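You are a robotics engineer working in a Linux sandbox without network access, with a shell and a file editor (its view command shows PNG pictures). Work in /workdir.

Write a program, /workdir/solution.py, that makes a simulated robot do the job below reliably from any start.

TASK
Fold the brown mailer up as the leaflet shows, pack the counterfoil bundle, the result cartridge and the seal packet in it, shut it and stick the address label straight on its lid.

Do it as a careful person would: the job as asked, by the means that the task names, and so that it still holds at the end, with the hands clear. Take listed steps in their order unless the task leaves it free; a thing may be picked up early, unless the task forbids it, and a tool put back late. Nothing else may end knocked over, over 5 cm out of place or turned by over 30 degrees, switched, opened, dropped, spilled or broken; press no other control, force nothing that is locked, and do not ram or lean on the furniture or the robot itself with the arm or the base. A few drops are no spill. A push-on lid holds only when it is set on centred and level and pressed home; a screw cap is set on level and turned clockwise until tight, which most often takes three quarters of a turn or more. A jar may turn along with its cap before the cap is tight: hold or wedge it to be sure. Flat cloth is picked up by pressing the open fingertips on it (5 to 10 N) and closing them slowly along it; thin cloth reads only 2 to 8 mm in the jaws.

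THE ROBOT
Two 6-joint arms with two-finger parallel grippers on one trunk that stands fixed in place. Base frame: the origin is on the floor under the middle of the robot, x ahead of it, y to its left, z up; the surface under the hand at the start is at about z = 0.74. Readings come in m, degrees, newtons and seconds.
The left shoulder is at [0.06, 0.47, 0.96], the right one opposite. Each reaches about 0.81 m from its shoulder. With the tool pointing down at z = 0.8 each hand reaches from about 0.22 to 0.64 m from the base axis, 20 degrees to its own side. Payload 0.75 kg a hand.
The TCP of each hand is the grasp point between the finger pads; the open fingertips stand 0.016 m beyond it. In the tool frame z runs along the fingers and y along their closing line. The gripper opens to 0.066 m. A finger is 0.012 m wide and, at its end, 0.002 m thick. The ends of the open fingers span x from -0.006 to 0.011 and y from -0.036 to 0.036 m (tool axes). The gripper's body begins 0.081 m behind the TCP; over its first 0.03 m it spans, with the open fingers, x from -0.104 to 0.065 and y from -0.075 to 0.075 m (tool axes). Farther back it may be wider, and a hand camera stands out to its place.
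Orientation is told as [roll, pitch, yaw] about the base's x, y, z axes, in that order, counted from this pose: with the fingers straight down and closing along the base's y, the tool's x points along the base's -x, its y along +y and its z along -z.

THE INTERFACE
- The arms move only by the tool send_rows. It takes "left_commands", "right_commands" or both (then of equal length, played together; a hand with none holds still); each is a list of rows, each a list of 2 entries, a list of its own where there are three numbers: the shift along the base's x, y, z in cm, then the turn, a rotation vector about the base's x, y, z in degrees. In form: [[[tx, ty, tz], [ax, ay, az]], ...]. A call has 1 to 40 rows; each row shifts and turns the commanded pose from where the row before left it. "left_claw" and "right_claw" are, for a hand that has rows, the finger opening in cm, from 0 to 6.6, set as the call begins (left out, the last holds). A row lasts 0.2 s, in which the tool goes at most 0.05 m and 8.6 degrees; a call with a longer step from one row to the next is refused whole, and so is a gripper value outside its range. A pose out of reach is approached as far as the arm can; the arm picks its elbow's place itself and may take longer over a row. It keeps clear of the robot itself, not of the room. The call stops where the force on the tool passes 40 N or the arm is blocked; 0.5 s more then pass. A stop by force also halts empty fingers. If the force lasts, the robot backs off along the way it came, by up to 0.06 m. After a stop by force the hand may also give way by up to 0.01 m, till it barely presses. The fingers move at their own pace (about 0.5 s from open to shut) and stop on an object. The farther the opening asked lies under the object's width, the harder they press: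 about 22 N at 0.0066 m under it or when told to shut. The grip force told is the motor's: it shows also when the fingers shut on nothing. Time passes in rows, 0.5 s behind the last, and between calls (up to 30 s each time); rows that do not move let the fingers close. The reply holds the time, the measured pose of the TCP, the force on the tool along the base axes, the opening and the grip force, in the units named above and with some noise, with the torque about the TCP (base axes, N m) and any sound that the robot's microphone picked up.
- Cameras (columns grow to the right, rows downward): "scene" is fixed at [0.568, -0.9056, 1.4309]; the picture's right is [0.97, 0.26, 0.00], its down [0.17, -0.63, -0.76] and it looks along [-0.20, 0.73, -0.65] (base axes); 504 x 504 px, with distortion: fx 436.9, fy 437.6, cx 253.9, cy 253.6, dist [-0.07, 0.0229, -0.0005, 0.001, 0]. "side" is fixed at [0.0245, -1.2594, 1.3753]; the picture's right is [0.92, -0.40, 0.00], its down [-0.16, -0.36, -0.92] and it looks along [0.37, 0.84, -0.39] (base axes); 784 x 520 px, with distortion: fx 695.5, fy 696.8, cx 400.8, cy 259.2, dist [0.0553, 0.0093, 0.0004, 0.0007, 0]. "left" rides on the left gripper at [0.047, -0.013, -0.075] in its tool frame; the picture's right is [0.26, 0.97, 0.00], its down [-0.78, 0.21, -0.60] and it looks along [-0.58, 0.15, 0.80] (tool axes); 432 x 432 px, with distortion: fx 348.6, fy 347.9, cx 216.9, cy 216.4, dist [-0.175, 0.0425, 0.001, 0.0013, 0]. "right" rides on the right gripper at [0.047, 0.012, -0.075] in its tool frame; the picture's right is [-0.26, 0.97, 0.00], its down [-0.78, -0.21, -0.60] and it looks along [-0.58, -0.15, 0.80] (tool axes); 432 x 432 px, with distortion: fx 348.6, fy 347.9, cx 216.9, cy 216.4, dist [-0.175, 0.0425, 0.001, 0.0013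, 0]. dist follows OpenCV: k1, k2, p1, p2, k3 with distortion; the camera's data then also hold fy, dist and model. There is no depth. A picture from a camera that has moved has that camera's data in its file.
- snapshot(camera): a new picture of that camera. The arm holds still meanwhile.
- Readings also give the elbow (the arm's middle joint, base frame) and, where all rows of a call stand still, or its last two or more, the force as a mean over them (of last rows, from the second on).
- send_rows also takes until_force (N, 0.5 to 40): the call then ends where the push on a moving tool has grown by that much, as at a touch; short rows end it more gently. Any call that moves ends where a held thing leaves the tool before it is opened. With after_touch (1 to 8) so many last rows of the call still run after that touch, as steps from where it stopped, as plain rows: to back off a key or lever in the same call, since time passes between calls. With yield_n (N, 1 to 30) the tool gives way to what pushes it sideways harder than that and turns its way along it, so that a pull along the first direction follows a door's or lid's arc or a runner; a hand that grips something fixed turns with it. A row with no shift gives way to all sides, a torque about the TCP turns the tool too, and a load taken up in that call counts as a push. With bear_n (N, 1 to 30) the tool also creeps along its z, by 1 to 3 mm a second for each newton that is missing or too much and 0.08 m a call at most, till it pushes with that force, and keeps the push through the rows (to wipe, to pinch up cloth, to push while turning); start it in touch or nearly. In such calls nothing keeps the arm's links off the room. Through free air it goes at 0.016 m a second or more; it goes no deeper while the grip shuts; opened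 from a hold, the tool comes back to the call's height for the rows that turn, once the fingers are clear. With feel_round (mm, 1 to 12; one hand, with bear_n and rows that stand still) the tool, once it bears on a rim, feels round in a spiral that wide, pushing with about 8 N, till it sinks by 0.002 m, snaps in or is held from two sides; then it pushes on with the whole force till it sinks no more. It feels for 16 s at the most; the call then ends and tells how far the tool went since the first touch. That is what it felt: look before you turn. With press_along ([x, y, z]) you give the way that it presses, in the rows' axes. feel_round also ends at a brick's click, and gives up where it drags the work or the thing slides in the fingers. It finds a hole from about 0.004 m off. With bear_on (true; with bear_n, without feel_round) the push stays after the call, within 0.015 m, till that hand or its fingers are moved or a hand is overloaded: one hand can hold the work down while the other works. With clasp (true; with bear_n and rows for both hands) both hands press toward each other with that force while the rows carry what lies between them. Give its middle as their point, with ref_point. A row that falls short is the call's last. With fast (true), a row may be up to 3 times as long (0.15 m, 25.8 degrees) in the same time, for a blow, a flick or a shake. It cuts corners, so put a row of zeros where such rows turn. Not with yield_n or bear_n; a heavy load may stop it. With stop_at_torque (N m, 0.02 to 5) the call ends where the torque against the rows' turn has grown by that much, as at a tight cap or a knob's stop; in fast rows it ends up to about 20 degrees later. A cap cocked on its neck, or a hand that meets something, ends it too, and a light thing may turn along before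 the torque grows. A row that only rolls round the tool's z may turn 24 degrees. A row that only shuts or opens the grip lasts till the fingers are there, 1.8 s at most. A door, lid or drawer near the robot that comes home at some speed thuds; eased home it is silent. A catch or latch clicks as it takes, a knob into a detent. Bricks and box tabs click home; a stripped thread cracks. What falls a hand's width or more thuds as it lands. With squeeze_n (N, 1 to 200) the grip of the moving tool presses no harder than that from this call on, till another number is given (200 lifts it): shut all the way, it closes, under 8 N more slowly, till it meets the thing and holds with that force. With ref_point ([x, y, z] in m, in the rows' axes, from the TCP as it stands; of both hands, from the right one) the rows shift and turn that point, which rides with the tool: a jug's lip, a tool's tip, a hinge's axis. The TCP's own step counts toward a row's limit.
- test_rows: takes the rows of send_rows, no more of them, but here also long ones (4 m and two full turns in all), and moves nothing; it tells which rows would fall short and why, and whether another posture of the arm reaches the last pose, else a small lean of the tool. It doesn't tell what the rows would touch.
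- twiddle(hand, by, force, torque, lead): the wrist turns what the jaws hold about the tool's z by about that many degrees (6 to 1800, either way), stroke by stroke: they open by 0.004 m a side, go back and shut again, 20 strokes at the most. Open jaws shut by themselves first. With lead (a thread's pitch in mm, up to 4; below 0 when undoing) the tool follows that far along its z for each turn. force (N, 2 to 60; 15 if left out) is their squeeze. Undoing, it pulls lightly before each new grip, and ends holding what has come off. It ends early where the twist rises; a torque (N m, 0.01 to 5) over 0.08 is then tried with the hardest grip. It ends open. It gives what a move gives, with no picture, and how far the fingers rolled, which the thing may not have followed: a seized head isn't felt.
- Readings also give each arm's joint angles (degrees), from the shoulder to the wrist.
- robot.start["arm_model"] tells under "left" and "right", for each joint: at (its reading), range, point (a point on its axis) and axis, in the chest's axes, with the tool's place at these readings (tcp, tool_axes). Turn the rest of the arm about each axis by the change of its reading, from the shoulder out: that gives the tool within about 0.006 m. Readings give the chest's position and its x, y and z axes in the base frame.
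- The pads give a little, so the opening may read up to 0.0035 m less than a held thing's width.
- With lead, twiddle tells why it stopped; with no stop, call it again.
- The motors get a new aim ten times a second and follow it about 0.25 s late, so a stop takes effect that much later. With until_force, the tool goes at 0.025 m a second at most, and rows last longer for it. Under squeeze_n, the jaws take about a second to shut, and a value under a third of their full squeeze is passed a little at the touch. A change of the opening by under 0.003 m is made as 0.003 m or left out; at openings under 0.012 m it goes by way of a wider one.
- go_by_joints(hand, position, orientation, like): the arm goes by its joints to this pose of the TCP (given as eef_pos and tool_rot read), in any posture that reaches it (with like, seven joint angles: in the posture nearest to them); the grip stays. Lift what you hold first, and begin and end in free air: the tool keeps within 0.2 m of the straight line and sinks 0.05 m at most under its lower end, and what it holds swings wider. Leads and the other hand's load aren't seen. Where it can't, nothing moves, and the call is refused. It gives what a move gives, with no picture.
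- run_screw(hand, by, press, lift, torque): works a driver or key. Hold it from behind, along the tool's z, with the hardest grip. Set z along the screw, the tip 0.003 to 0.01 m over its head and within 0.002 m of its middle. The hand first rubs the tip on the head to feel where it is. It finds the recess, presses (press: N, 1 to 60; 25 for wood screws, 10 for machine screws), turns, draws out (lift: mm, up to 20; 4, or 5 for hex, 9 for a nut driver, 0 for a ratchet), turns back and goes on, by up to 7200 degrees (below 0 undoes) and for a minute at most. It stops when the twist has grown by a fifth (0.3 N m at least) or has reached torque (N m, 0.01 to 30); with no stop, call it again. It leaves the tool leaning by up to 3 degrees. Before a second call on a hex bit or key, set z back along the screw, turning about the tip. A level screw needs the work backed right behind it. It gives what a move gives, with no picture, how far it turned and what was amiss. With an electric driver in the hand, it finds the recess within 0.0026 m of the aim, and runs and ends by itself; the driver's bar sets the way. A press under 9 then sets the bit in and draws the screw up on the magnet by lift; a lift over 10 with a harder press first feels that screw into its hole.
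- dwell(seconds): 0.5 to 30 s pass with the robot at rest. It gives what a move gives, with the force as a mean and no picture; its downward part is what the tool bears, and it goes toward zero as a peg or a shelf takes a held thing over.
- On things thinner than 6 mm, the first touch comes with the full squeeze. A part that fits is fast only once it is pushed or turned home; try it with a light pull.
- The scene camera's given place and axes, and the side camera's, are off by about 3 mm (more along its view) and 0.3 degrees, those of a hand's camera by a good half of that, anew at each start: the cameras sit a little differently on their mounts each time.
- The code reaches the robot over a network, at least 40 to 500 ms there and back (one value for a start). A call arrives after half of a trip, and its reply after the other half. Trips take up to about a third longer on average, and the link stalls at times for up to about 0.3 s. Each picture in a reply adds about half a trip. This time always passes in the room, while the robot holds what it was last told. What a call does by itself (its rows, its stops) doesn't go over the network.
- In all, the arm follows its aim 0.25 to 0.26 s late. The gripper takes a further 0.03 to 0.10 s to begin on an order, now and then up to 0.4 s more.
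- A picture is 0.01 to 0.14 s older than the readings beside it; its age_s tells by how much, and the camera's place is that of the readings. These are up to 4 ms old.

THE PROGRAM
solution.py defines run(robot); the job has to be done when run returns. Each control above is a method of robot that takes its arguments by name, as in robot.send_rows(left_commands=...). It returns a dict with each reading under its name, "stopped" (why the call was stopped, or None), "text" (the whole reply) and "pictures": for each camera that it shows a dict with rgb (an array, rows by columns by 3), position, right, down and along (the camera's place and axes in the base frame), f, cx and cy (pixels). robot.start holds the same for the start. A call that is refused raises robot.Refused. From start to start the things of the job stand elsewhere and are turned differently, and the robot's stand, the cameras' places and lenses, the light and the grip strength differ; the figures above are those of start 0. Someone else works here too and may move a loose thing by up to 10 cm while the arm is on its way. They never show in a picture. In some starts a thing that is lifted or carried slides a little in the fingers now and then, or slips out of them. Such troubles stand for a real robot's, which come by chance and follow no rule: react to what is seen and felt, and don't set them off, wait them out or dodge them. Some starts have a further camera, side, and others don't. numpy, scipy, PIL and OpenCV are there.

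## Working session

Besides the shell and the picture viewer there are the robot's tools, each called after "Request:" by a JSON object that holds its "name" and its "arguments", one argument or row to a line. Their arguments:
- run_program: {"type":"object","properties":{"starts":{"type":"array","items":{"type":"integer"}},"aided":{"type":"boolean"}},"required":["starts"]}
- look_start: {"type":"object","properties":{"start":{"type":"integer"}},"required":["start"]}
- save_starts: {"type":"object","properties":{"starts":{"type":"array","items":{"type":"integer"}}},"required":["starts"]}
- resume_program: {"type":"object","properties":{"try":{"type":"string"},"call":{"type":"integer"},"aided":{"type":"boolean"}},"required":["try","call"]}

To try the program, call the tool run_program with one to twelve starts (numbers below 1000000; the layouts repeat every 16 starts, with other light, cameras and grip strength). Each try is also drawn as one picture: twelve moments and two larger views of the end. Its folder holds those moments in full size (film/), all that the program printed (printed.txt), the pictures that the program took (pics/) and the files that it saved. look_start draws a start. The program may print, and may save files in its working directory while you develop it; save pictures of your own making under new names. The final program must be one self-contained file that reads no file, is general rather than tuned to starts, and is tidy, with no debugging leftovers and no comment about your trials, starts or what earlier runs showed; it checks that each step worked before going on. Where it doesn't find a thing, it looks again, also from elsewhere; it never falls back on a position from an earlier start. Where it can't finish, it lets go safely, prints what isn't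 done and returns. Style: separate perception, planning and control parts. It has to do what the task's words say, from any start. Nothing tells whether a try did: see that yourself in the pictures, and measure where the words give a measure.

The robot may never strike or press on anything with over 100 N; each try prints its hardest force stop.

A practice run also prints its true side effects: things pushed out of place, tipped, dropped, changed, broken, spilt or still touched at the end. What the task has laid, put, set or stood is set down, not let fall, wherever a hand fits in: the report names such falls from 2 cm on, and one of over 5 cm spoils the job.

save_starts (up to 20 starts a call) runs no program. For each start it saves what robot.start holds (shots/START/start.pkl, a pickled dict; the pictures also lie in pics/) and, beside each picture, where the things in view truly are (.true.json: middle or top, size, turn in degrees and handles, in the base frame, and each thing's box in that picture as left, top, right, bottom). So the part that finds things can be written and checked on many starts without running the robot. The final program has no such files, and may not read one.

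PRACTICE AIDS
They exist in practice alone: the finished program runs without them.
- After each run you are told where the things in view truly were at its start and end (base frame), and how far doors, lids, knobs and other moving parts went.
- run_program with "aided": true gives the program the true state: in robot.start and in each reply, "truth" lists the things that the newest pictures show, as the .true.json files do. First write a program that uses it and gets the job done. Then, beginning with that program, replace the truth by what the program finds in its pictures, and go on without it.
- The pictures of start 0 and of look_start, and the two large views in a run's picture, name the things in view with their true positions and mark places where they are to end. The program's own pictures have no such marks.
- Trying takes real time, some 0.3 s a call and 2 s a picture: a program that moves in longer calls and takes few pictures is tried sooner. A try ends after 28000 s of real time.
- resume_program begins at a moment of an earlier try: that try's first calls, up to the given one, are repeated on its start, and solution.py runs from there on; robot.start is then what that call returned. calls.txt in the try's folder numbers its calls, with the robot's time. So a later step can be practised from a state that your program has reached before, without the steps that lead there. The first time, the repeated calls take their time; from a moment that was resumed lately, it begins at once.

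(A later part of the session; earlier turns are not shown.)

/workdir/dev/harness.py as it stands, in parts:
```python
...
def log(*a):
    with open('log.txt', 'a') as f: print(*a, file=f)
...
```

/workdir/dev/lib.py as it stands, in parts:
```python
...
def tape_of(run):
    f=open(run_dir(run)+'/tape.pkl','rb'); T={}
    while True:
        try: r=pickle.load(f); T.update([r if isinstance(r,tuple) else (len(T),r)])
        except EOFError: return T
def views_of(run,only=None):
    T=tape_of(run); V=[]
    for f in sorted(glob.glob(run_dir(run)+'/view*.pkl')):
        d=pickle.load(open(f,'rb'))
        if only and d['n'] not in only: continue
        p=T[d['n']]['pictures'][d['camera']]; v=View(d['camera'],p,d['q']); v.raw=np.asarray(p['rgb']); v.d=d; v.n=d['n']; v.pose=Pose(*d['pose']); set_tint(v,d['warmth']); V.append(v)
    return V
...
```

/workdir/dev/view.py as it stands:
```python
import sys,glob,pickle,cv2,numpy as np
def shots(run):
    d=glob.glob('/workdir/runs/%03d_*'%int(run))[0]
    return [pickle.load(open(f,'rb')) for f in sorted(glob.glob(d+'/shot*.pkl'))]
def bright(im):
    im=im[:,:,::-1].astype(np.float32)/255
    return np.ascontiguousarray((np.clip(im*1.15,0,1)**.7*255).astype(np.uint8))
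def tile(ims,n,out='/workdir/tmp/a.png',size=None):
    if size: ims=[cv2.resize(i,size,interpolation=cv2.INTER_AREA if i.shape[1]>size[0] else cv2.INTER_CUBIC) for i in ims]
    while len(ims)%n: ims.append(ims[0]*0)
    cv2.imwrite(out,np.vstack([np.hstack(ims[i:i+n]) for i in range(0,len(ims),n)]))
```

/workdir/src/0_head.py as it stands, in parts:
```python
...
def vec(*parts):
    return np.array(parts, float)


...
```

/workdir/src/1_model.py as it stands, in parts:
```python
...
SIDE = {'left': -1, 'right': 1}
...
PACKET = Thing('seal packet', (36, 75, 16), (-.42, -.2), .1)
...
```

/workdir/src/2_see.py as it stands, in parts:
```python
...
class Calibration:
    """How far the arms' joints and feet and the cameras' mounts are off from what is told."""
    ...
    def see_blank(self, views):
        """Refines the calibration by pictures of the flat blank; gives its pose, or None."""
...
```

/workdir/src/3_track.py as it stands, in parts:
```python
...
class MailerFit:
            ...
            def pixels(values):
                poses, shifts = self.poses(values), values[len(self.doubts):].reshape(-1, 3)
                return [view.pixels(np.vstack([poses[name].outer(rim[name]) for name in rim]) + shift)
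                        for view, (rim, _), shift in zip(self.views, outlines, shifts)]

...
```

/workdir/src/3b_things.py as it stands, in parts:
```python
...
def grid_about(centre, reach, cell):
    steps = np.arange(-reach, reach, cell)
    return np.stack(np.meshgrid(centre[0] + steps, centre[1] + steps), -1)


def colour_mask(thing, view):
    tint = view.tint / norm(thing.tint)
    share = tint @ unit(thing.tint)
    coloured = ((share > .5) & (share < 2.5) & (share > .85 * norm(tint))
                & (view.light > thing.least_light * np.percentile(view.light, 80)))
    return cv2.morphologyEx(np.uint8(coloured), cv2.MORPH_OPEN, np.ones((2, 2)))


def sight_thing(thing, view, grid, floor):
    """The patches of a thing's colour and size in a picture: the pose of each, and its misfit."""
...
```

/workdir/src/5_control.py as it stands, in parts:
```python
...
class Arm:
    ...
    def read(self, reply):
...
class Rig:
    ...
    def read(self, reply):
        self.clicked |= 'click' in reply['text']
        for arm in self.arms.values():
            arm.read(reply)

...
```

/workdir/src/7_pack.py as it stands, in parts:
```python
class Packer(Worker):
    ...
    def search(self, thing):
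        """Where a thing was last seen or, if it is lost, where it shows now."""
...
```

```bash
cd /workdir && cat dev/show.py | head -30; python3 - <<'E'
from PIL import Image
import glob
fs=['004_left','008_left','031_scene','056_left','068_left','044_left']
ims=[Image.open(f'runs/085_start36/pics/{f}.png').convert('RGB').resize((432,432)) for f in fs]
W=Image.new('RGB',(432*3,432*2))
for i,im in enumerate(ims): W.paste(im,(432*(i%3),432*(i//3)))
W.save('tmp/a.png')
E
cat dev/lib.py; grep -n "class View" -A62 src/2_see.py; grep -n "THINGS\b" -B12 -A6 src/1_model.py | head -50
```

```text
exec(open('/workdir/dev/lib.py').read())
run=sys.argv[1]; lo,hi=(list(map(int,sys.argv[2:4]))+[9999])[:2]
V=views_of(run,range(lo,hi+1)); ims=[]
for v in V:
    im=bright(v.raw); cv2.putText(im,'%d %s'%(v.n,v.camera),(5,20),0,.6,(0,255,0),2); ims.append(im)
n=min(len(ims),4 if len(ims)>6 or len(ims)==4 else 3); s=380 if n>3 else 432
tile(ims,n,size=(s,s))
import glob,pickle,sys,json,time
exec(''.join(open(f).read() for f in sorted(glob.glob('/workdir/src/*.py'))))
exec(open('/workdir/dev/view.py').read())
np.set_printoptions(precision=2,suppress=True,linewidth=200)
def q_of(r,h): return joint_angles(h,ROBOT*Pose(1000*np.array(r[h+'_eef_pos']),Rotation.from_euler('xyz',r[h+'_tool_rot'],degrees=True).as_matrix()@np.diag([-1.,1,-1])))
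def old_views(d):
    S=[pickle.load(open(f,'rb')) for f in sorted(glob.glob(d+'/shot*.pkl'))]; V=[]
    for s in S:
        v=View(s['cam'],s,q_of(s['r'],s['cam']) if s['cam'] in SIDE else None); v.tag=s['tag']; v.truth=s['truth']; v.raw=s['rgb']; v.r=s['r']; V.append(v)
    return V
def true_pose(t): return Pose.flat(-1000*t['centre'][1],1000*t['centre'][0],t['yaw']+90)
def set_tint(v,w):
    if np.ndim(w): v.bench_tint=w
    else: v.bench_tint=np.median(v.tint[v.lit&(abs(v.warmth-w)<.03)],0)
def run_dir(run): return glob.glob('/workdir/runs/%s*'%run)[0]
def tape_of(run):
    f=open(run_dir(run)+'/tape.pkl','rb'); T={}
    while True:
        try: r=pickle.load(f); T.update([r if isinstance(r,tuple) else (len(T),r)])
        except EOFError: return T
def views_of(run,only=None):
    T=tape_of(run); V=[]
    for f in sorted(glob.glob(run_dir(run)+'/view*.pkl')):
        d=pickle.load(open(f,'rb'))
        if only and d['n'] not in only: continue
        p=T[d['n']]['pictures'][d['camera']]; v=View(d['camera'],p,d['q']); v.raw=np.asarray(p['rgb']); v.d=d; v.n=d['n']; v.pose=Pose(*d['pose']); set_tint(v,d['warmth']); V.append(v)
    return V
def true_state(v):
    T=v.d['truth']; P=true_pose(T['brown mailer']); ang={n:t['now'] for n,t in T.items() if 'now' in t}
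    for n in sorted(T,key=lambda n:n in v.d['fresh']):
        t=T[n]
        if n.endswith(' ear'):
            k=n.split()[1]+' wall'
            if k in v.d['fresh']: continue
            u=(ROBOT.R@t['axis'])@P.R; u*=np.sign(u[2]+1e-9); a=angle_of(u[1]*(1 if k[0]=='b' else -1),u[2])%180; ang[k]=a if a<175 else a-180
    return Pose(v.d['shift'])*P,ang
def draw_model(im,v,place,ang,col=(0,255,0)):
    F=panel_poses(ang)
    for n,p in PANELS.items():
        o=np.array(p.outline,float); pts=np.vstack([np.linspace(a,b,8) for a,b in zip(o,np.roll(o,-1,0))])
        cv2.polylines(im,[np.int32(16*v.pixels((place*F[n]).outer(at_height(pts,0))))],True,col,1,cv2.LINE_AA,4)
    return im
def cal_sets():
    out={}
    for n,(S,B,T) in pickle.load(open('/workdir/tmp/cal.pkl','rb')).items():
        V=[]
        for c,p,q,P,w in S:
            v=View(c,p,q); v.pose=Pose(*P); set_tint(v,w); v.raw=np.asarray(p['rgb']); V.append(v)
        for c in ('left','right','scene'):
            W=[v for v in V if v.camera==c]; t=bench_tint(W)
            for v in W: v.bench_tint=t
        out[n]=V,Pose.flat(*B),T
    return out
def job_at(run,stage):
    G=globals()
    class In(pickle.Unpickler):
        def persistent_load(s,n): return None if n=='tape' else G[n]
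    return In(open(run_dir(run)+'/at_%s.pkl'%stage,'rb')).load()[0]
8:class View:
9-    """One picture, with its lens and the place from which it was taken."""
10-
11-    def __init__(self, camera, picture, q=None):
12-        self.camera, self.q = camera, q
13-        self.rgb = cv2.GaussianBlur(np.asarray(picture['rgb'], np.float32) + 1, (0, 0), .8)
14-        self.focal = vec(picture['f'], picture.get('fy', picture['f']))
15-        self.centre = vec(picture['cx'], picture['cy'])
16-        self.distortion = np.array(picture.get('dist', [0] * 5), float)
17-        axes = np.column_stack([picture[name] for name in ('right', 'down', 'along')])
18-        self.told = ROBOT * Pose(1000 * np.array(picture['position']),
19-                                 Rotation.from_matrix(axes).as_matrix())
20-        self.pose = self.told
21-        self.light = self.rgb.mean(2)
22-        self.lit = self.light > .4 * np.percentile(self.light, 80)
23-        self.warmth = np.log(self.rgb[..., 0] / self.rgb[..., 2])
24-        self.bench_tint = np.zeros(2)
25-
26-    @property
27-    def tint(self):
28-        """By how much log(red / green) and log(blue / green) exceed the bench top's."""
29-        return np.log(self.rgb[..., ::2] / self.rgb[..., 1:2]) - self.bench_tint
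30-
31-    @property
32-    def bench_warmth(self):
33-        return self.bench_tint[0] - self.bench_tint[1]
34-
35-    @property
36-    def brownness(self):
37-        """Nothing on the bench top and on black, and growing with the light on card."""
38-        return self.rgb[..., 0] - np.exp(self.bench_warmth) * self.rgb[..., 2]
39-
40-    @property
41-    def card_evidence(self):
42-        """Positive on card, lit or shaded, negative on other lit things, and nothing in the dark."""
43-        excess = (self.warmth - self.bench_warmth) / CARD_WARMTH
44-        strong = self.brownness > .1 * np.percentile(self.light, 80)
45-        return np.interp(excess, (.4, .8, 2.2, 3), (-1, 1, 1, 0)) * (self.lit | strong)
46-
47-    def pixels(self, points, pose=None):
48-        ray = (pose or self.pose).inner(points)
49-        x, y = np.clip(ray[..., :2] / np.maximum(ray[..., 2:], 1), -1.5, 1.5).T
50-        k1, k2, p1, p2, k3 = self.distortion
51-        r = x * x + y * y
52-        gain = 1 + r * (k1 + r * (k2 + r * k3))
53-        bent = np.array([x * gain + 2 * p1 * x * y + p2 * (r + 2 * x * x),
54-                         y * gain + 2 * p2 * x * y + p1 * (r + 2 * y * y)]).T
55-        return bent * self.focal + self.centre
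56-
57-    def shows(self, pixels, margin=3):
58-        return ((pixels > margin) & (pixels < vec(*self.light.shape[::-1]) - 1 - margin)).all(-1)
59-
60-    def normals(self, points, ways, pose=None):
61-        """The picture's direction to the left of edges, as one walks along them on the picture."""
62-        step = unit(self.pixels(points + .1 * ways, pose) - self.pixels(points, pose))
63-        return np.c_[step[:, 1], -step[:, 0]]
64-
65-    def from_above(self, image, grid):
66-        """An image of this view, resampled at a grid of points; zero where they are unseen."""
67-        return cv2.remap(np.float32(image), np.float32(self.pixels(grid)), None, cv2.INTER_LINEAR)
68-
69-
70-def sample(image, pixels):
103-    """For each panel, the pose that takes it from the flat blank to where these folds put it."""
104-    poses = {None: place * Pose(CARD / 2 * Z)}
105-    for name, (parent, hinge, out, _) in PANELS.items():
106-        fold = turn(vec(out[1], -out[0], 0) * angles.get(name, 0))
107-        poses[name] = poses[parent] * Pose(hinge - fold @ hinge, fold)
108-    return poses
109-
110-
111-Thing = namedtuple('Thing', 'name size tint least_light')   # its looks against the bench top's
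112-CARTRIDGE = Thing('result cartridge', (44, 68, 17), (-.25, .52), .1)
113-PACKET = Thing('seal packet', (36, 75, 16), (-.42, -.2), .1)
114-BUNDLE = Thing('counterfoil bundle', (45, 85, 16), (.1, .17), .3)
115:THINGS = (CARTRIDGE, PACKET, BUNDLE)
116-
117-LABEL = rectangle(-27.5, 27.5, -37.5, 37.5)     # its near end stands out over the feeder's edge
118-FEEDER, FEEDER_HEIGHT = rectangle(-60, 60, -14, 104), 75
119-
120-
121-def footprint(thing, margin=0):
```

View /workdir/tmp/a.png

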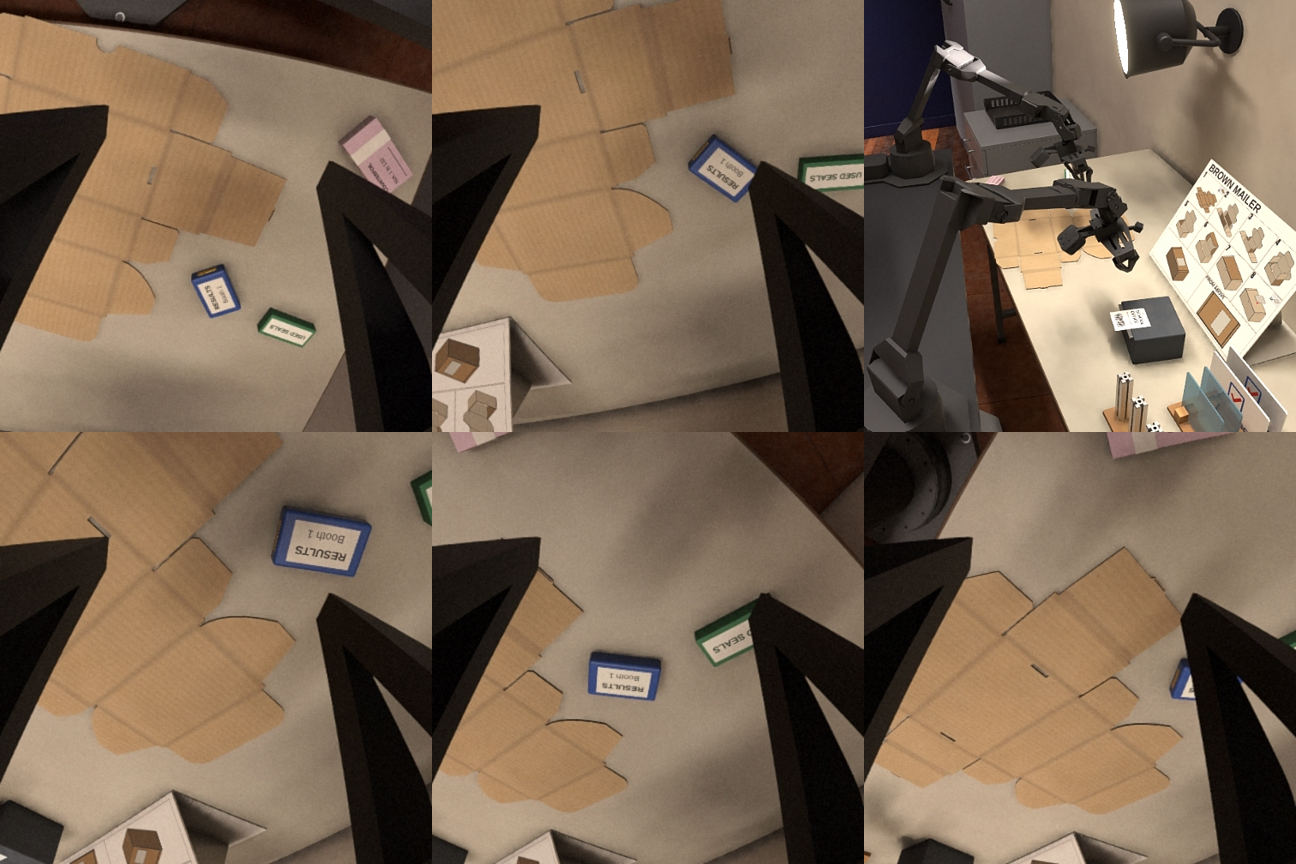

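```bash
cd /workdir && cat > tmp/t.py <<'E'
exec(open('/workdir/dev/lib.py').read())
V=views_of('085_start36')
print([(v.n,v.camera) for v in V])
c=Calibration(); S=V[:17]
for v in S: v.pose=v.told
print(c.see_blank(S).p)
ims=[]
for v in [S[0]]+[v for v in V[17:] if v.camera=='left'][2:]:
    m=colour_mask(PACKET,v)
    print(v.n,[(p.p,o) for p,o in sight_thing(PACKET,v,grid_about((0,450),750,2),0)])
    px=np.clip(v.pixels(vec(-475,553,8)).astype(int),50,380); x,y=px
    ims+=[cv2.resize(v.raw[y-50:y+50,x-50:x+50],(400,400),interpolation=cv2.INTER_NEAREST),cv2.resize(np.dstack([m*255]*3)[y-50:y+50,x-50:x+50],(400,400),interpolation=cv2.INTER_NEAREST)]
tile(ims[:4],4,size=(300,300))
E
python3 tmp/t.py; cat src/4b_bench.py src/4_plan.py
```

```text
[(4, 'left'), (5, 'right'), (7, 'left'), (8, 'right'), (10, 'left'), (11, 'right'), (13, 'left'), (14, 'right'), (16, 'left'), (17, 'right'), (19, 'left'), (20, 'right'), (22, 'left'), (23, 'right'), (25, 'left'), (26, 'right'), (27, 'scene'), (30, 'right'), (32, 'right'), (37, 'left'), (42, 'right'), (47, 'left'), (52, 'right'), (57, 'left'), (62, 'right'), (67, 'left'), (72, 'right'), (77, 'left'), (82, 'right'), (83, 'scene'), (84, 'scene')]
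[-170.53  385.98    0.  ]
4 []
57 []
67 []
77 []
# --------------------------------------------------------------------------------------------
# Planning: where on the bench to fold, and where to put things that are in the way
# --------------------------------------------------------------------------------------------

FINGER_ROOM = vec(*mirrored([(80, 285), (145, 200), (145, 115), (172, 105), (175, 62), (235, 58),
                             (258, 20), (258, -35), (235, -58), (175, -62), (170, -110), (90, -145)]))
HAND_ROOM = vec(*mirrored([(75, 277), (135, 190), (140, 110), (225, 95), (228, 20), (320, 12),
                           (320, -32), (265, -75), (135, -115)]))
SCOOP_SPOTS = vec(*mirrored([(143, 74), (236, -10), (60, -51)]))
FRONT_SPOTS = vec(*mirrored([(45, -122)]))
ON_BLANK = at_height(mirrored([(0, 165), (95, 165), (110, 85), (150, 15), (108, -82), (45, -95)]), 0)
ON_LID = at_height(mirrored([(68, 0)]), 63)
SLOTS = {CARTRIDGE: Pose((-22, 2, CARD)), PACKET: Pose((27, 2, CARD)),
         BUNDLE: Pose((0, 2, CARD + CARTRIDGE.size[2]))}
LABEL_SPOT = Pose((22, 2, 67))
HALF_TURN = Pose.flat(0, 0, 180)


def laid(points, places):
    """The points of a plane shape, laid at each of the places (x, y, yaw)."""
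    x, y, yaw = np.moveaxis(np.asarray(places, float)[..., None, :], -1, 0)
    (c, n), (u, v) = cos_sin(yaw), np.asarray(points).T[:2]
    return np.stack([x + c * u - n * v, y + n * u + c * v], -1)


def rim_of(outline):
    return np.vstack([outline, along_edges(outline, 15)[0]])


def depth_in(cells):
    """How far each cell of the map lies inside a region; negative outside it."""
    return MAP_CELL * (distance_transform_edt(cells) - distance_transform_edt(~cells))


def lack(depth, points, margin):
    """The cost of points that lie less deep in a region than they should."""
    return np.maximum(0, margin - sample(depth, (points - MAP[0, 0]) / MAP_CELL).min(-1))**2 / 16


def mailer_rims(angles, place):
    poses = panel_poses(angles, place)
    return np.vstack([poses[name].outer(points[::3]) for name, (points, _) in RIMS.items()])


def hand_clearance(aim, points):
    local = aim.inner(points)[:, None]
    return norm(np.maximum(0, np.maximum(HAND_BLOCKS[:, 0] - local, local - HAND_BLOCKS[:, 1]))).min()


def best_drag(arm, spots, start, goal):
    """The path on which a hand presses on one of the mailer's spots and drags it toward a goal."""
    twist = np.clip(wrapped(goal.yaw - start.yaw), -50, 50)

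    def path(spot, tilt):
        def at(part, height, push=ZERO):
            frame = Pose(start.p + part * (goal.p - start.p), turn((part - .5) * twist * Z))
            return Aim(spot + height * Z, hand_axes(arm.hand, tilt)).within(frame).shifted(ZERO, push)

        return ([at(0, 85), at(0, 14), at(0, 4, -9 * Z)]
                + [at(part, 4, 5 * unit(at(part + .01, 4).p - at(part, 4).p) - 9 * Z)
                   for part in (.02, .25, .5, .75, 1)] + [at(1, 12), at(1, 60)])

    def cost(choice):
        (x, y, _), tilt = choice
        return arm.trouble(path(*choice)) + (tilt / 30)**2 - (SIDE[arm.hand] * x - .7 * abs(y - 10)) / 25

    spots = spots @ turn((start.yaw + twist / 2) * Z).T
    own_side = SIDE[arm.hand] * spots[:, 0]
    return path(*min(product(spots[own_side >= min(50, own_side.max())], (10, 22, 36, 45)), key=cost))


class BenchPlan:
    """The place at which the front wall is raised, the blank's route to it, and the place for
    the rest of the work."""

    def __init__(self, bare, label, blank):
        feeder, sheet = (label.outer(at_height(outline, 0)) for outline in (FEEDER, LABEL))
        standing = cells_within(feeder) | (~bare & (np.cumsum(bare, 0) > 0))
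        self.on_bench, self.free = depth_in(bare), depth_in(~standing)
        self.off_feeder = depth_in(~cells_within(feeder, sheet))
        self.front_place = self.best_place(vec(0, 402, 0), 105, 386, FRONT_SPOTS, BLANK)
        self.work_place = self.best_place(vec(0, 372, 0), 60, 332, SCOOP_SPOTS, HAND_ROOM)
        way = self.best_way(vec(*blank.p[:2], blank.yaw), self.front_place.p)
        self.route = [Pose.flat(*stop) for stop in way]
        passed = np.linspace(np.vstack([(*blank.p[:2], blank.yaw), way[:-1]]), way, 12).reshape(-1, 3)
        self.aside = depth_in(~cells_within(*laid(BLANK, passed), *laid(
            FINGER_ROOM, np.linspace(self.front_place.p, self.work_place.p, 4))))

    def best_place(self, wanted, sideways, nearest, spots, room):
        places = np.mgrid[-sideways:sideways + 1:5, nearest:wanted[1] + 25:4, 0:1].reshape(3, -1).T
        cost = (norm((places - wanted) / (50, 30, 1))**2 + lack(self.on_bench, laid(spots, places), 6)
                + lack(self.free, laid(rim_of(BLANK), places), 5)
                + lack(self.off_feeder, laid(rim_of(room), places), 14))
        return Pose.flat(*places[cost.argmin()])

    def best_way(self, start, goal):
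        """The stops (x, y, yaw) of a slide on which the blank meets nothing that stands."""
        vias = np.mgrid[-120:121:20, 300:441:20, 0:1.1:.25].reshape(3, -1).T * (1, 1, start[2])
        vias = np.vstack([goal, vias])
        passed = np.vstack([np.linspace(start, vias, 11)[1:], np.linspace(vias, goal, 11)[1:]])
        margin = min(12, *sample(self.free, (laid(rim_of(BLANK), [start, goal]) - MAP[0, 0]) / MAP_CELL).min(1))
        cost = (lack(self.free, laid(rim_of(BLANK), passed), margin).max(0)
                + lack(self.on_bench, laid([(-95, 0), (95, 0)], vias * (1, 1, 0)), 30)
                + (norm(vias - start) + norm(vias - goal)) / 100 + .5 * (vias != goal).any(1))
        ends = [start, vias[cost.argmin()], goal][:3 if cost.argmin() else 2]
        return np.vstack([np.linspace(a, b, 2 + int(abs(b[2] - a[2]) / 48))[1:] for a, b in zip(ends, ends[1:])])

    def in_the_way(self, thing, pose):
        return lack(self.aside, pose.outer(rim_of(footprint(thing)))[:, :2], 6) > 0

    def parking_spots(self, thing, poses):
        """Spots for a thing beside the work, the best first."""
        spots = np.mgrid[-500:501:10, 230:681:10, 0:180:15].reshape(3, -1).T
        spots = spots[sample(self.aside, (spots[:, :2] - MAP[0, 0]) / MAP_CELL) > 20]
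        others = [pose.outer(footprint(other, 8)) for other, pose in poses.items() if other != thing]
        rims = laid(rim_of(footprint(thing)), spots)
        cost = (lack(self.aside, rims, 18) + 2 * lack(self.on_bench, rims, 14) + lack(self.free, rims, 50) / 20
                + lack(depth_in(~cells_within(*others)), rims, 24) + lack(self.off_feeder, rims, 100) / 10
                + norm(spots[:, :2] - poses[thing].p[:2]) / 100
                + abs(wrapped(spots[:, 2] - poses[thing].yaw, 180)) / 200)
        return (Pose.flat(*spots[k]) for k in np.argsort(cost) if cost[k] < 20)


class Carry:
    """How a hand takes a thing from one pose to another; into a box, if its place is given."""

    def __init__(self, hand, tilt, lean, start, goal, box):
        self.hand, self.start, self.goal, self.box = hand, start, goal, box
        self.catch = Aim((4 + abs(tilt) / 4) * Z, hand_axes(hand, tilt, lean, 180))
        self.grip = Aim(self.catch.p, hand_axes(hand, 0, lean, 180))
        self.put = self.grip.within(goal)

    @classmethod
    def easiest(cls, arms, obstacles, start, goal, box=None):
        """The carry whose one grip serves best at both ends, or None."""
        leans, goals = ((-15, -19), [goal]) if box else ((0, -15, 15, -30, 30), [goal, goal * HALF_TURN])
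        best, least = None, np.inf
        for hand, tilt, lean, *ends in product(SIDE, (0, 8, -8), leans, [start, start * HALF_TURN], goals):
            carry, cost = cls(hand, tilt, lean, *ends, box), (lean / 30)**2 + (tilt / 8)**2
            path = [carry.over_start(75), carry.over_start(0)] + carry.path()
            if cost < least and (cost := cost + arms[hand].trouble(path, obstacles)) < least:
                best, least = carry, cost
        return best

    def over_start(self, height):
        """The aim so high over the thing from which the hand's camera sees all of it."""
        return self.catch.shifted(height * vec(0, .25, 1)).within(self.start)

    def round_the_lid(self, height=32):
        if not self.box:
            return []
        s, (x, y, _) = SIDE[self.hand], self.box.inner(self.start.p)
        behind = Aim(self.box.outer((s * max(s * x, 270), y - 30, height)), self.over_start(0).R)
        return [behind] * int(y > 40) + [Aim(self.box.outer((250 * s, -15, height)), self.put.R)]

    def path(self):
        """The low way from the start to over the goal, or to the side of the box."""
        end = self.box.outer((165 * SIDE[self.hand], -5, 32)) if self.box else self.put.p + 28 * Z
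        return [self.over_start(0).shifted(28 * Z)] + self.round_the_lid() + [Aim(end, self.put.R)]


# --------------------------------------------------------------------------------------------
# Planning: hand orientations and fingertip paths
# --------------------------------------------------------------------------------------------

FINGERS_DOWN = np.array([[0, -1, 0], [-1, 0, 0], [0, 0, -1.]])


class Aim(Pose):
    """Where the fingertips are to be, and the force with which they push there."""

    def __init__(self, p, R, push=ZERO):
        super().__init__(p, R)
        self.push = np.asarray(push, float)

    def within(self, frame):
        return Aim(frame.outer(self.p), frame.R @ self.R, frame.R @ self.push)

    def shifted(self, shift, push=ZERO):
        return Aim(self.p + shift, self.R, push)


def hand_axes(hand, tilt=0, lean=0, spin=0):
    """Fingers down and closing along x, the camera on the near side. Then the camera is spun
    outward and round, and the hand's body tilted to its own side and leaned ahead."""
    s = SIDE[hand]
    return turn(-lean * X) @ turn(s * tilt * Y) @ turn(s * spin * Z) @ FINGERS_DOWN


def finger_at(point, axes, side, opening, push=ZERO):
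    """The aim that puts one fingertip, the one toward side, at a point."""
    across = axes[:, 1] * np.sign(axes[:, 1] @ side)
    return Aim(point - across * opening / 2, axes, push)


def in_reach(hand, aims, frame=Pose(ZERO), spare=0):
    """The first of these aims, given in a frame, that the arm reaches with some length to spare."""
    return min(aims, key=lambda aim: max(FULL_STRETCH - spare, norm(stretch(hand, aim.within(frame)))))


def eased(hand, aim):
    """An aim with the hand's body tilted a little toward the shoulder, if the arm is too short."""
    axis = unit(np.cross(aim.R[:, 2], stretch(hand, aim)))
    return in_reach(hand, (Aim(aim.p, turn(angle * axis) @ aim.R, aim.push) for angle in range(13)))


def looking_at(hand, point, axes, distance):
    """The aim from which the hand's camera has a point in the middle of its picture."""
    s = SIDE[hand]
    return Aim(point - axes @ (distance * unit((-.58, -.15 * s, .8)) + (43, 12 * s, -91)), axes)


def label_pinch(back, z, pitch, yaw):
    """The right hand's aim, in the label's frame, so far behind and over its pinch on the label."""
    pinch = Pose.flat(0, -28 - abs(yaw) / 20, yaw)
    return Aim((0, -back, z), hand_axes('right', 0, pitch - 90, 90)).within(pinch)


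def peeling_path(label, pitch, yaw):
    """Four aims up to the pinch on a label's free end, then those that lift it off."""
    way_in = ((25, 110), (38, 40), (20 + abs(yaw) / 5, 1), (0, 0))
    way_out = ((1, 6), (5, 16), (12, 32), (22, 55), (25, 110))
    return ([label_pinch(back, z, pitch, yaw).within(label) for back, z in way_in]
            + [label_pinch(0, z, pitch, yaw).shifted(-back * Y).within(label) for back, z in way_out])


def side_wall_point(outer, knee, along=63.5):
    """Place (x, z) on the outside of the right inner wall, for the outer wall's angle and the
    sum of the two folds between the walls."""
    return (vec(88, 1.5) + 65 * cos_sin(outer) + 7 * cos_sin(outer + knee / 2)
            + along * cos_sin(outer + knee) + 1.5 * cos_sin(outer + knee - 90))


def ear_point(hand, wall, out, up):
    """A point on an upright ear of the back wall: so far out from that wall, and so far up it."""
    c, n = cos_sin(wall)
    return vec(85 * SIDE[hand], 51.5 + up * c - out * n, 1.5 + up * n + out * c)
```

View /workdir/tmp/a.png

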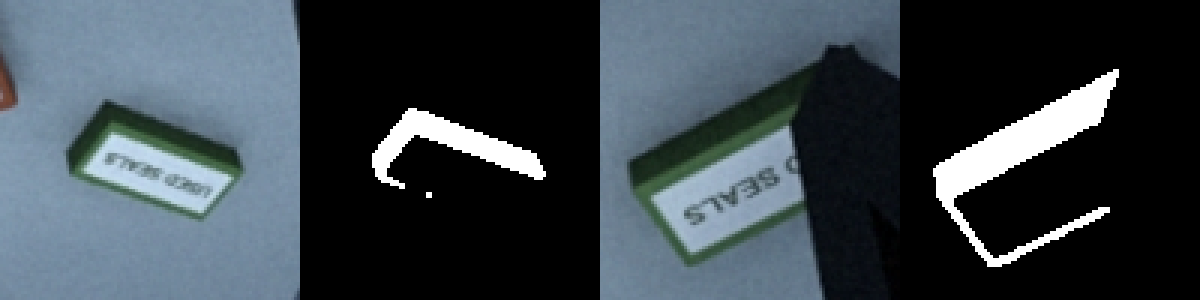

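```bash
cd /workdir && cat > tmp/t.py <<'E'
exec(open('/workdir/dev/lib.py').read())
T=tape_of('085_start32')
S=pickle.load(open('shots/0/start.pkl','rb'))
print([j['range'] for j in S['arm_model']['left']['joints']] if 'joints' in S['arm_model']['left'] else S['arm_model']['left'])
for n in sorted(T)[-3:]:
    r=T[n]; print(n,r['left_joint angles'],r['right_joint angles'],r['text'][:400] if n==max(T) else '')
import glob
for d in sorted(glob.glob('runs/08[5]*')+glob.glob('runs/07[28]*')):
    T=tape_of(d[5:]); Q=np.array([r[h+'_joint angles'] for r in T.values() if 'left_joint angles' in r for h in SIDE]); print(d,Q.min(0),Q.max(0))
E
python3 tmp/t.py; sed -n 1,70p src/1_model.py; grep -n "MAP\b" src/0_head.py src/1_model.py src/2_see.py | head; grep -n import src/0_head.py
```

```text
{'at': [51.01, 11.73, 0.0, 82.75, 0.03, 86.42, 50.77], 'range': [[-175.0, 175.0], [-104.0, 70.0], [0.0, 0.0], [2.0, 178.0], [-175.0, 175.0], [-105.0, 126.0], [-175.0, 175.0]], 'point': [[0.06, 0.47, -0.0481], [0.06, 0.47, 0.0], [0.06, 0.47, 0.0], [0.1351, 0.3773, 0.2816], [0.2605, 0.2223, 0.266], [0.3232, 0.1448, 0.2582], [0.3221, 0.146, 0.1535]], 'axis': [[0.0, 0.0, -1.0], [0.7773, 0.6291, 0.0], [0.0, 0.0, 0.0], [0.7773, 0.6291, 0.0], [-0.6272, 0.7749, 0.0781], [0.7773, 0.6292, -0.0006], [0.0104, -0.0118, 0.9999]], 'slides': [False, False, False, False, False, False, False], 'tcp': [0.3212, 0.1472, 0.0585], 'tool_axes': [[-0.9999, 0.0033, 0.0096], [0.0034, 0.9999, 0.0118], [-0.0096, 0.0118, -0.9999]]}
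62 [37.5, 70.3, 0.0, 34.2, 39.0, 63.4, 11.4] [25.8, 22.3, 0.0, 124.5, 15.0, 27.5, 24.3] 
63 [37.4, 69.9, 0.0, 36.5, 40.0, 61.1, 9.7] [25.8, 23.8, 0.0, 124.5, 15.6, 26.7, 23.3] 
# --------------------------------------------------------------------------------------------
# Models: the arms and the mailer
# --------------------------------------------------------------------------------------------

SIDE = {'left': -1, 'right': 1}
OTHER = {'left': 'right', 'right': 'left'}
ROBOT = Pose.flat(0, 0, 90, -740)           # the robot's base frame
UPPER_ARM, UPPER_CRANK = np.hypot(59.55, 300), angle_of(300, 59.55)
FOREARM, WRIST_TO_TCP, FULL_STRETCH = 300, 199.7, 596
TIPS = Pose((4, 0, 16))                     # midway between the fingertips, seen from the TCP
FULL_OPENING = 66
HAND_BLOCKS = vec(((-19, -75, -111), (16, 75, -78)), ((38, -25, -103), (63, 25, -79)),
                  ((-114, -25, -154), (21, 25, -108)), ((-39, -35, -246), (31, 35, -151)))
PLATFORM = at_height(np.mgrid[-600:601:15, 88:179:15].reshape(2, -1).T, 80)     # the arms' table


def shoulder(hand):
    return vec(470 * SIDE[hand], 60, 220)


def stretch(hand, tips):
    """The way from the shoulder to the wrist, with the fingertips at a pose."""
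    return tips.outer(-TIPS.p - WRIST_TO_TCP * Z) - shoulder(hand)


def arm_chain(hand, q):
    """The TCP's pose for six joint angles, with a point on each joint's axis and that axis."""
    s = SIDE[hand]
    links = ((ZERO, s * Z, q[0] + 90 * s), (ZERO, Y, q[1]), (vec(59.55, 0, 300), Y, q[2] - 90),
             (FOREARM * X, s * X, q[3]), (ZERO, Y, q[4]), (ZERO, s * X, q[5]))
    frame, points, axes = Pose(shoulder(hand)), [], []
    for offset, axis, angle in links:
        frame = frame * Pose(offset, turn(axis * angle))
        points.append(frame.p)
        axes.append(frame.R @ axis)
    return frame * Pose(WRIST_TO_TCP * X, turn(90 * Y)), np.array(points), np.array(axes)


def tcp_pose(hand, q):
    return arm_chain(hand, q)[0]


def joint_angles(hand, tcp):
    """The elbow-up joint angles that put the TCP at a pose, or None where it is too far."""
    s = SIDE[hand]
    wrist = tcp.outer(-WRIST_TO_TCP * Z) - shoulder(hand)
    far = norm(wrist)
    if far > UPPER_ARM + FOREARM:
        return None
    waist = angle_of(*wrist[:2])
    rise = np.degrees(np.arccos((UPPER_ARM**2 + far**2 - FOREARM**2) / (2 * UPPER_ARM * far)))
    bend = np.degrees(np.arccos((UPPER_ARM**2 + FOREARM**2 - far**2) / (2 * UPPER_ARM * FOREARM)))
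    lift = angle_of(wrist[2], norm(wrist[:2])) - rise - UPPER_CRANK
    elbow = 180 - bend + UPPER_CRANK
    M = (turn(waist * Z) @ turn((lift + elbow - 90) * Y)).T @ tcp.R @ turn(-90 * Y)
    return vec(s * wrapped(waist - 90), lift, elbow, s * angle_of(-M[2, 0], M[1, 0]),
               np.degrees(np.arccos(np.clip(M[0, 0], -1, 1))), s * angle_of(M[0, 2], M[0, 1]))


CARD = 3
BLANK = mirrored([
    (55, 277), (64, 274.5), (70.5, 268), (73, 259), (73, 217), (77, 216), (78, 209.5), (133, 190),
    (133, 162), (126, 150), (117, 139), (105, 129.5), (92, 123), (80, 120), (85, 114), (106, 114),
    (133, 98), (133, 58), (129, 54), (133, 51.5), (155, 51.5), (156, 48), (223.5, 46),
    (223.5, -46), (156, -48), (155, -51.5), (133, -51.5), (129, -54), (133, -58), (133, -98),
    (106, -114), (85, -114), (85, -116.5), (11, -116.5), (8, -109), (3, -106)])
Panel = namedtuple('Panel', 'parent hinge out outline')  # as it lies in the flat blank


def list_panels():
src/2_see.py:102:MAP = np.stack(np.meshgrid(np.arange(-750, 750, MAP_CELL), np.arange(-100, 950, MAP_CELL)), -1)
src/2_see.py:108:    cells = np.zeros(MAP.shape[:2], np.uint8)
src/2_see.py:110:        cv2.fillPoly(cells, [np.int32(16 * (outline[:, :2] - MAP[0, 0]) / MAP_CELL)], 1, shift=4)
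src/2_see.py:118:    seen = view.from_above(evidence, at_height(MAP, CARD))
src/2_see.py:136:    near = (abs(wrapped(yaws - yaws[k])) <= 15)[:, None, None] & (norm(MAP - MAP[row, column]) < 90)
src/2_see.py:138:    return [Pose.flat(*MAP[row, column], yaws[k]) for k, row, column in peaks]
7:import re
8:from collections import namedtuple
9:from contextlib import suppress
10:from copy import copy
11:from itertools import product
13:import cv2
14:import numpy as np
15:from scipy.ndimage import (distance_transform_edt, gaussian_filter1d, gaussian_gradient_magnitude,
17:from scipy.spatial.transform import RotationTraceback (most recent call last):
  File "/workdir/tmp/t.py", line 6, in <module>
    r=T[n]; print(n,r['left_joint angles'],r['right_joint angles'],r['text'][:400] if n==max(T) else '')
                    ~^^^^^^^^^^^^^^^^^^^^^
KeyError: 'left_joint angles'
```

```bash
cd /workdir && cat > tmp/t.py <<'E'
exec(open('/workdir/dev/lib.py').read())
import glob
for d in sorted(glob.glob('runs/08[5]*')+glob.glob('runs/07[28]*')):
    T=tape_of(d[5:]); K=[(n,h) for n,r in T.items() if 'left_joint angles' in r for h in SIDE]; Q=np.array([T[n][h+'_joint angles'] for n,h in K]); n,h=K[Q[:,1].argmax()]
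    l=[x.split('|')[0] for x in open(d+'/log.txt') if x.startswith('%d '%n)]
    print(d[5:],Q.min(0)[[0,1,3,5]].round(),Q.max(0)[[0,1,3,5]].round(),h,l)
E
python3 tmp/t.py
```

```text
072_start17 [  8. -22.  30.  22.] [ 77.  70. 144.  95.] left ['61 put_down ']
072_start18 [-35. -22.  26.  19.] [ 67.  69. 152.  92.] left ['69 release ']
072_start21 [-10. -10.  29.  20.] [ 78.  58. 155. 111.] left ['385 put_down ']
072_start22 [  2. -31.  28.  19.] [ 87.  66. 149.  98.] right ['71 release ']
072_start25 [ 4. -6. 27. 17.] [ 77.  63. 142.  98.] left ['382 take ']
072_start26 [10. -6. 37. 22.] [ 77.  64. 150.  95.] right ['432 lay_label ']
072_start27 [  9. -13.  40.  11.] [ 66.  56. 147. 103.] left ['357 put_down ']
072_start28 [  9. -16.  34.  26.] [ 65.  62. 139.  90.] left ['366 travel ']
078_start20 [12. -6. 31. 27.] [ 69.  56. 132. 102.] right ['38 drag_presse ']
078_start24 [ -2. -32.  32.  25.] [ 66.  68. 141.  97.] left ['109 release ']
078_start29 [19. -6. 52. 23.] [ 67.  55. 126. 101.] left ['254 raise_back ']
078_start30 [ -5. -16.  40.  20.] [ 73.  62. 135.  92.] right ['250 raise_back ']
078_start31 [12. -9. 33. 24.] [ 77.  63. 154.  99.] left ['363 take ']
078_start35 [ 12. -18.  30.  19.] [ 79.  56. 148. 102.] left ['345 take ']
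078_start43 [11. -6. 34. 22.] [ 76.  57. 132. 100.] left ['347 put_down ']
078_start44 [ 6. -6. 32. 20.] [ 81.  56. 153. 101.] right ['212 raise_back ']
085_start32 [12. -6. 34. 27.] [ 54.  70. 125.  90.] left ['62 drag_presse ']
085_start33 [  8. -22.  34.  23.] [ 77.  68. 139.  95.] left ['58 release ']
085_start36 [ -7. -42.  35.  39.] [ 66.  48. 150.  98.] right []
085_start39 [ -0. -30.  33.  20.] [ 83.  63. 143. 100.] left ['490 lay_label ']
085_start40 [-56. -15.  33.  17.] [ 90.  64. 145.  93.] left ['59 put_down ']
085_start45 [ 8. -6. 36. 19.] [ 80.  57. 145.  98.] left ['377 put_down ']
085_start46 [  6. -12.  41.  16.] [ 81.  60. 142.  94.] right ['218 raise_back ']
085_start54 [  2. -17.  33.  19.] [ 84.  66. 149.  94.] right ['90 release ']
```

```bash
cd /workdir && for r in 085_start39 085_start54 085_start46 085_start40 085_start33; do echo $r; W=400 ./st $r address | grep -e peel -e lay_label -e fit_label -e SEE -e label_on | sed -E 's/ e-?[0-9]+,-?[0-9]+,-?[0-9]+//g; s/ F-?[0-9]+,-?[0-9]+,-?[0-9]+//g; s/np.float64//' | cut -c1-150 | tail -14; done
```

```text
085_start39
   .. fit_label [0.4, -0.5, (-0.1)]
469  SEE ag0.79 err 0.3,0.8,-0.3 
476  SEE ag0.87 err -0.6,0.6,-0.1 l~89
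481 peel_label |R 162,-353,79 w3 | al=367,233,84,-36,12
482 peel_label |R 139,-361,185 w0 | al=347,214,171,-40,38
484  SEE ag0.85 err -1.1,0.9,-0.1 fw~91 bw~89
486 lay_label |R 21,-28,113 w0 | al=24,4,105,0,23
   .. fit_label [2.5, 3.4, (2.2)]
489 lay_label |R 16,-31,72 w0 | al=21,3,73,-3,16
491 lay_label |L 34,21,71 w5 | sp=26,5,11,-90,0
492 lay_label |R 16,-32,77 w8 | cb=0,1,28,-89,2 rc=-31,1,11,87,0
494 lay_label |R 115,-136,141 w8 | rc=-29,1,11,87,0
495 lay_label |L 34,21,87 w6 | al=20,2,66,-4,3
   .. fit_label [-1.0, 0.4, (-4.1)]
085_start54
   .. fit_label [-0.0, 1.7, (-0.0)]
519  SEE ag0.81 err -0.5,1.0,0.5 
526  SEE ag0.88 err 0.1,1.2,1.3 l~87
531 peel_label |R 421,-158,74 w5 | al=461,385,77,-13,0
532 peel_label |R 410,-182,182 w0 | al=455,357,169,-16,30
534  SEE ag0.87 err -2.1,1.7,0.9 l~85
536 lay_label |R 19,-28,112 w0 | al=21,-1,101,-2,24
   .. fit_label [3.7, 1.4, (-0.2)]
539 lay_label |R 16,-28,71 w0 | al=19,0,72,-3,9
541 lay_label |L 28,21,70 w5 | rc=-27,1,11,87,0 al=17,1,72,-4,9
542 lay_label |R 17,-28,76 w8 | al=17,1,72,-4,7
543 lay_label |R 7,-46,88 w8 | al=17,0,68,-4,6
545 lay_label |L 28,22,86 w6 | al=17,0,66,-4,3
   .. fit_label [-2.7, -2.6, (-3.6)]
085_start46
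   .. fit_label [0.5, -1.8, (0.2)]
445  SEE ag0.81 err 0.2,1.5,-0.8 
452  SEE ag0.88 err 1.2,0.8,-0.6 
458 peel_label |R 237,-2,184 w0 | al=215,397,169,-21,30
460  SEE ag0.85 err -1.0,1.2,-0.2 
462 lay_label |R 22,-26,113 w0 | al=22,1,102,1,24
   .. fit_label [2.1, 5.1, (-0.4)]
465 lay_label |R 19,-32,73 w0 | al=18,-1,72,3,1
467 lay_label |L 23,21,70 w5 | al=19,-2,70,3,2
469 lay_label |R 19,-51,90 w8 | al=19,-2,66,3,3
   .. fit_label [-2.0, -6.4, (2.0)]
085_start40
   .. fit_label [-0.4, -0.3, (-0.1)]
540  SEE ag0.81 err -0.0,-0.3,0.1 
547  SEE ag0.88 err -0.1,0.0,-0.2 bw~90 l~87
553 peel_label |R 430,-248,79 w2 | al=477,342,84,24,13
554 peel_label |R 431,-273,182 w0 | al=492,318,172,26,29
556  SEE ag0.85 err -1.3,-0.4,-0.2 bw~91 l~86
558 lay_label |R 22,-29,112 w0 | al=26,-1,103,1,23
   .. fit_label [1.1, -1.9, (-1.1)]
561 lay_label |R 22,-25,73 w0 | al=23,4,73,2,14
562 lay_label |L 7,23,73 w7 | al=22,6,73,2,14
565 lay_label |R 36,-40,87 w8 | al=24,5,69,2,5
567 lay_label |L 7,22,86 w7 | al=24,5,66,2,3
   .. fit_label [2.5, 1.6, (2.6)]
085_start33
   .. fit_label [-0.4, 0.5, (-0.1)]
480  SEE ag0.79 err -1.3,0.8,-0.1 
487  SEE ag0.86 err -0.9,0.9,0.8 l~89
492 peel_label |R 262,-354,74 w4 | al=433,290,80,-18,0
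493 peel_label |R 243,-372,184 w0 | al=426,264,173,-22,29
495  SEE ag0.86 err -1.5,0.8,0.9 fw~91 bw~89
497 lay_label |R 20,-30,116 w0 | al=23,-1,107,0,22
   .. fit_label [4.7, -0.0, (2.2)]
500 lay_label |R 14,-28,72 w0 | al=20,2,73,-3,16
506 lay_label |L 33,22,87 w5 | al=19,2,66,-3,3
   .. fit_label [-1.0, -1.0, (-4.1)]
```

```bash
cd /workdir && grep -n "fit_label" -B2 -A8 dev/x4.py dev/harness.py 2>/dev/null | head -60; ls dev
```

```text
dev/x4.py-14-    globals()[name]=g
dev/x4.py-15-noted('find_thing',lambda r,th,*a:(th.name[:6],P3(r))); noted('slide_in_grip',lambda r,*a:r)
dev/x4.py:16:noted('fit_label',lambda r,v,p:r and (p.inverse()*r).p[:2].round(1).tolist()+[round((p.inverse()*r).yaw,1)])
dev/x4.py-17-JOB,STAGES=Job,[stage(n) for n in 'make_room set_out fold_front fold_ears fold_back fold_right fold_left pack_things flaps shut address'.split()]+[end]; run=practice(JOB,STAGES)
dev/x4.py-18-def _stop_init(s,*a): Exception.__init__(s,*a); log('   !! Stopped',a,[t.name for t in traceback.extract_stack()[-6:-1]])
dev/x4.py-19-Stopped.__init__=_stop_init
base.py
box.py
cl.py
coll.py
ctl.py
e1.py
e10.py
e11.py
e12.py
e13.py
e14.py
e15.py
e16.py
e17.py
e18.py
e19.py
e2.py
e3.py
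e4.py
e5.py
e6.py
e7.py
e8.py
e9.py
flatfit.py
grip.py
harness.py
kin.py
knee.py
layouts.py
lib.py
mock.py
old_6_job_b6.txt
show.py
steps.py
view.py
x1.py
x10.py
x11.py
x12.py
x13.py
x14.py
x15.py
x2.py
x3.py
x4.py
x5.py
x6.py
x7.py
x8.py
x9.py
```

```bash
cd /workdir && cat > tmp/t.py <<'E'
import glob,re
for d in sorted(glob.glob('runs/0[678]*')):
    try: L=open(d+'/log.txt').read()
    except: continue
    if '== address' not in L: continue
    L=L[L.index('== address'):].splitlines()
    ks=[i for i,l in enumerate(L) if 'lay_label' in l]
    if not ks: continue
    al=lambda a,b:[re.search(r'al=(\S+)',l)[1] for l in L[a:b] if 'al=' in l]
    fits=[(i,re.sub(r'np.float64|[()\[\]]','',l.split('fit_label')[1])) for i,l in enumerate(L) if 'fit_label' in l and i>ks[0]]
    if not fits: continue
    see=[l.split('err')[1].split()[0] for l in L[:ks[0]] if 'SEE' in l][-1:]
    box=re.findall(r'box=(\S+)','\n'.join(L))[-1:]
    print(d[5:],'box',box,'err',see,'before',al(0,fits[0][0])[-1:],'fit',fits[0][1],'down',al(fits[0][0],None)[:1],'end',al(0,None)[-1:],'fit',fits[-1][1])
E
python3 tmp/t.py | tr -d "[]'" | cut -c1-200
```

```text
068_start0 box -11,392,1 err -1.3,3.2,0.6 before 27,4,102,-1,23 fit  9.0, 6.3, -2.9 down 17,-1,72,0,1 end 18,-2,66,0,3 fit  -3.0, -4.0, -1.0
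071_start7 box -2,398,40 err -1.9,1.0,0.2 before 364,233,75,-35,0 fit  None down 367,233,82,-33,5 end 16,2,66,1,3 fit  -2.8, -1.3, -0.2
072_start17 box 0,384,40 err -2.7,0.9,-0.1 before 21,0,106,-2,22 fit  2.8, 0.2, -3.6 down 19,1,73,1,15 end 18,1,66,0,3 fit  -2.3, -2.3, 0.3
072_start18 box  err -0.1,1.8,-0.3 before 23,1,103,0,23 fit  0.8, 0.5, -2.0 down 20,3,72,2,10 end 21,1,66,3,3 fit  0.3, -2.3, 2.5
072_start21 box 6,391,4 err -1.4,0.2,0.3 before 17,0,99,1,26 fit  0.6, 2.2, -0.8 down 19,0,70,1,3 end 19,0,66,1,3 fit  -1.7, -4.1, 1.6
072_start22 box 6,393,16 err -3.2,-0.4,0.8 before 23,0,104,-1,23 fit  7.2, 0.2, 0.9 down 17,1,73,-1,10 end 16,1,66,-1,3 fit  -3.2, -0.7, -1.9
072_start25 box  err -1.4,0.1,0.2 before 19,0,100,0,24 fit  3.3, 2.3, -1.7 down 18,0,69,1,3 end 18,0,67,1,3 fit  -2.2, -4.8, 0.8
072_start26 box  err -2.1,1.4,0.6 before 22,-1,102,-2,24 fit  2.0, 0.3, 0.2 down 22,1,72,-2,7 end 21,1,66,-2,3 fit  0.7, -3.6, -2.4
077_start26 box  err -2.9,0.6,-0.0 before 20,-1,101,-3,23 fit  2.1, 0.5, -0.2 down 20,1,72,-3,7 end 19,0,67,-3,3 fit  -1.2, -2.7, -2.9
078_start31 box  err -1.4,-0.2,-0.2 before 18,-1,102,-1,27 fit  0.3, 0.4, -1.4 down 20,0,73,0,0 end 20,-1,66,0,3 fit  -0.5, -3.8, 0.2
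078_start35 box  err -1.7,0.1,0.1 before 22,-4,100,1,27 fit  1.9, -0.5, 0.9 down 20,-1,71,0,4 end 19,-2,67,-1,3 fit  -0.1, -4.4, -0.3
078_start43 box  err -0.8,1.9,-0.2 before 19,1,100,5,25 fit  -2.6, 0.7, 4.7 down 21,4,71,-1,3 end 21,3,67,-1,3 fit  -0.1, -2.6, -0.9
078_start44 box  err -0.5,1.2,-0.4 before 22,1,100,0,27 fit  0.9, 2.1, -0.3 down 20,0,71,-1,3 end 20,-1,67,-1,3 fit  -0.4, -3.7, -1.1
085_start33 box -1,387,37 err -1.5,0.8,0.9 before 23,-1,107,0,22 fit  4.7, -0.0, 2.2 down 20,2,73,-3,16 end 19,2,66,-3,3 fit  -1.0, -1.0, -4.1
085_start39 box -2,385,38 err -1.1,0.9,-0.1 before 24,4,105,0,23 fit  2.5, 3.4, 2.2 down 21,3,73,-3,16 end 20,2,66,-4,3 fit  -1.0, 0.4, -4.1
085_start40 box 0,401,20 err -1.3,-0.4,-0.2 before 26,-1,103,1,23 fit  1.1, -1.9, -1.1 down 23,4,73,2,14 end 24,5,66,2,3 fit  2.5, 1.6, 2.6
085_start45 box  err -1.8,0.4,-0.1 before 22,0,102,2,24 fit  2.7, 5.3, 1.1 down 18,-2,72,0,0 end 18,-2,66,0,3 fit  -1.6, -5.8, -0.0
085_start46 box -26,402,-8 err -1.0,1.2,-0.2 before 22,1,102,1,24 fit  2.1, 5.1, -0.4 down 18,-1,72,3,1 end 19,-2,66,3,3 fit  -2.0, -6.4, 2.0
085_start54 box 1,385,17 err -2.1,1.7,0.9 before 21,-1,101,-2,24 fit  3.7, 1.4, -0.2 down 19,0,72,-3,9 end 17,0,66,-4,3 fit  -2.7, -2.6, -3.6
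```

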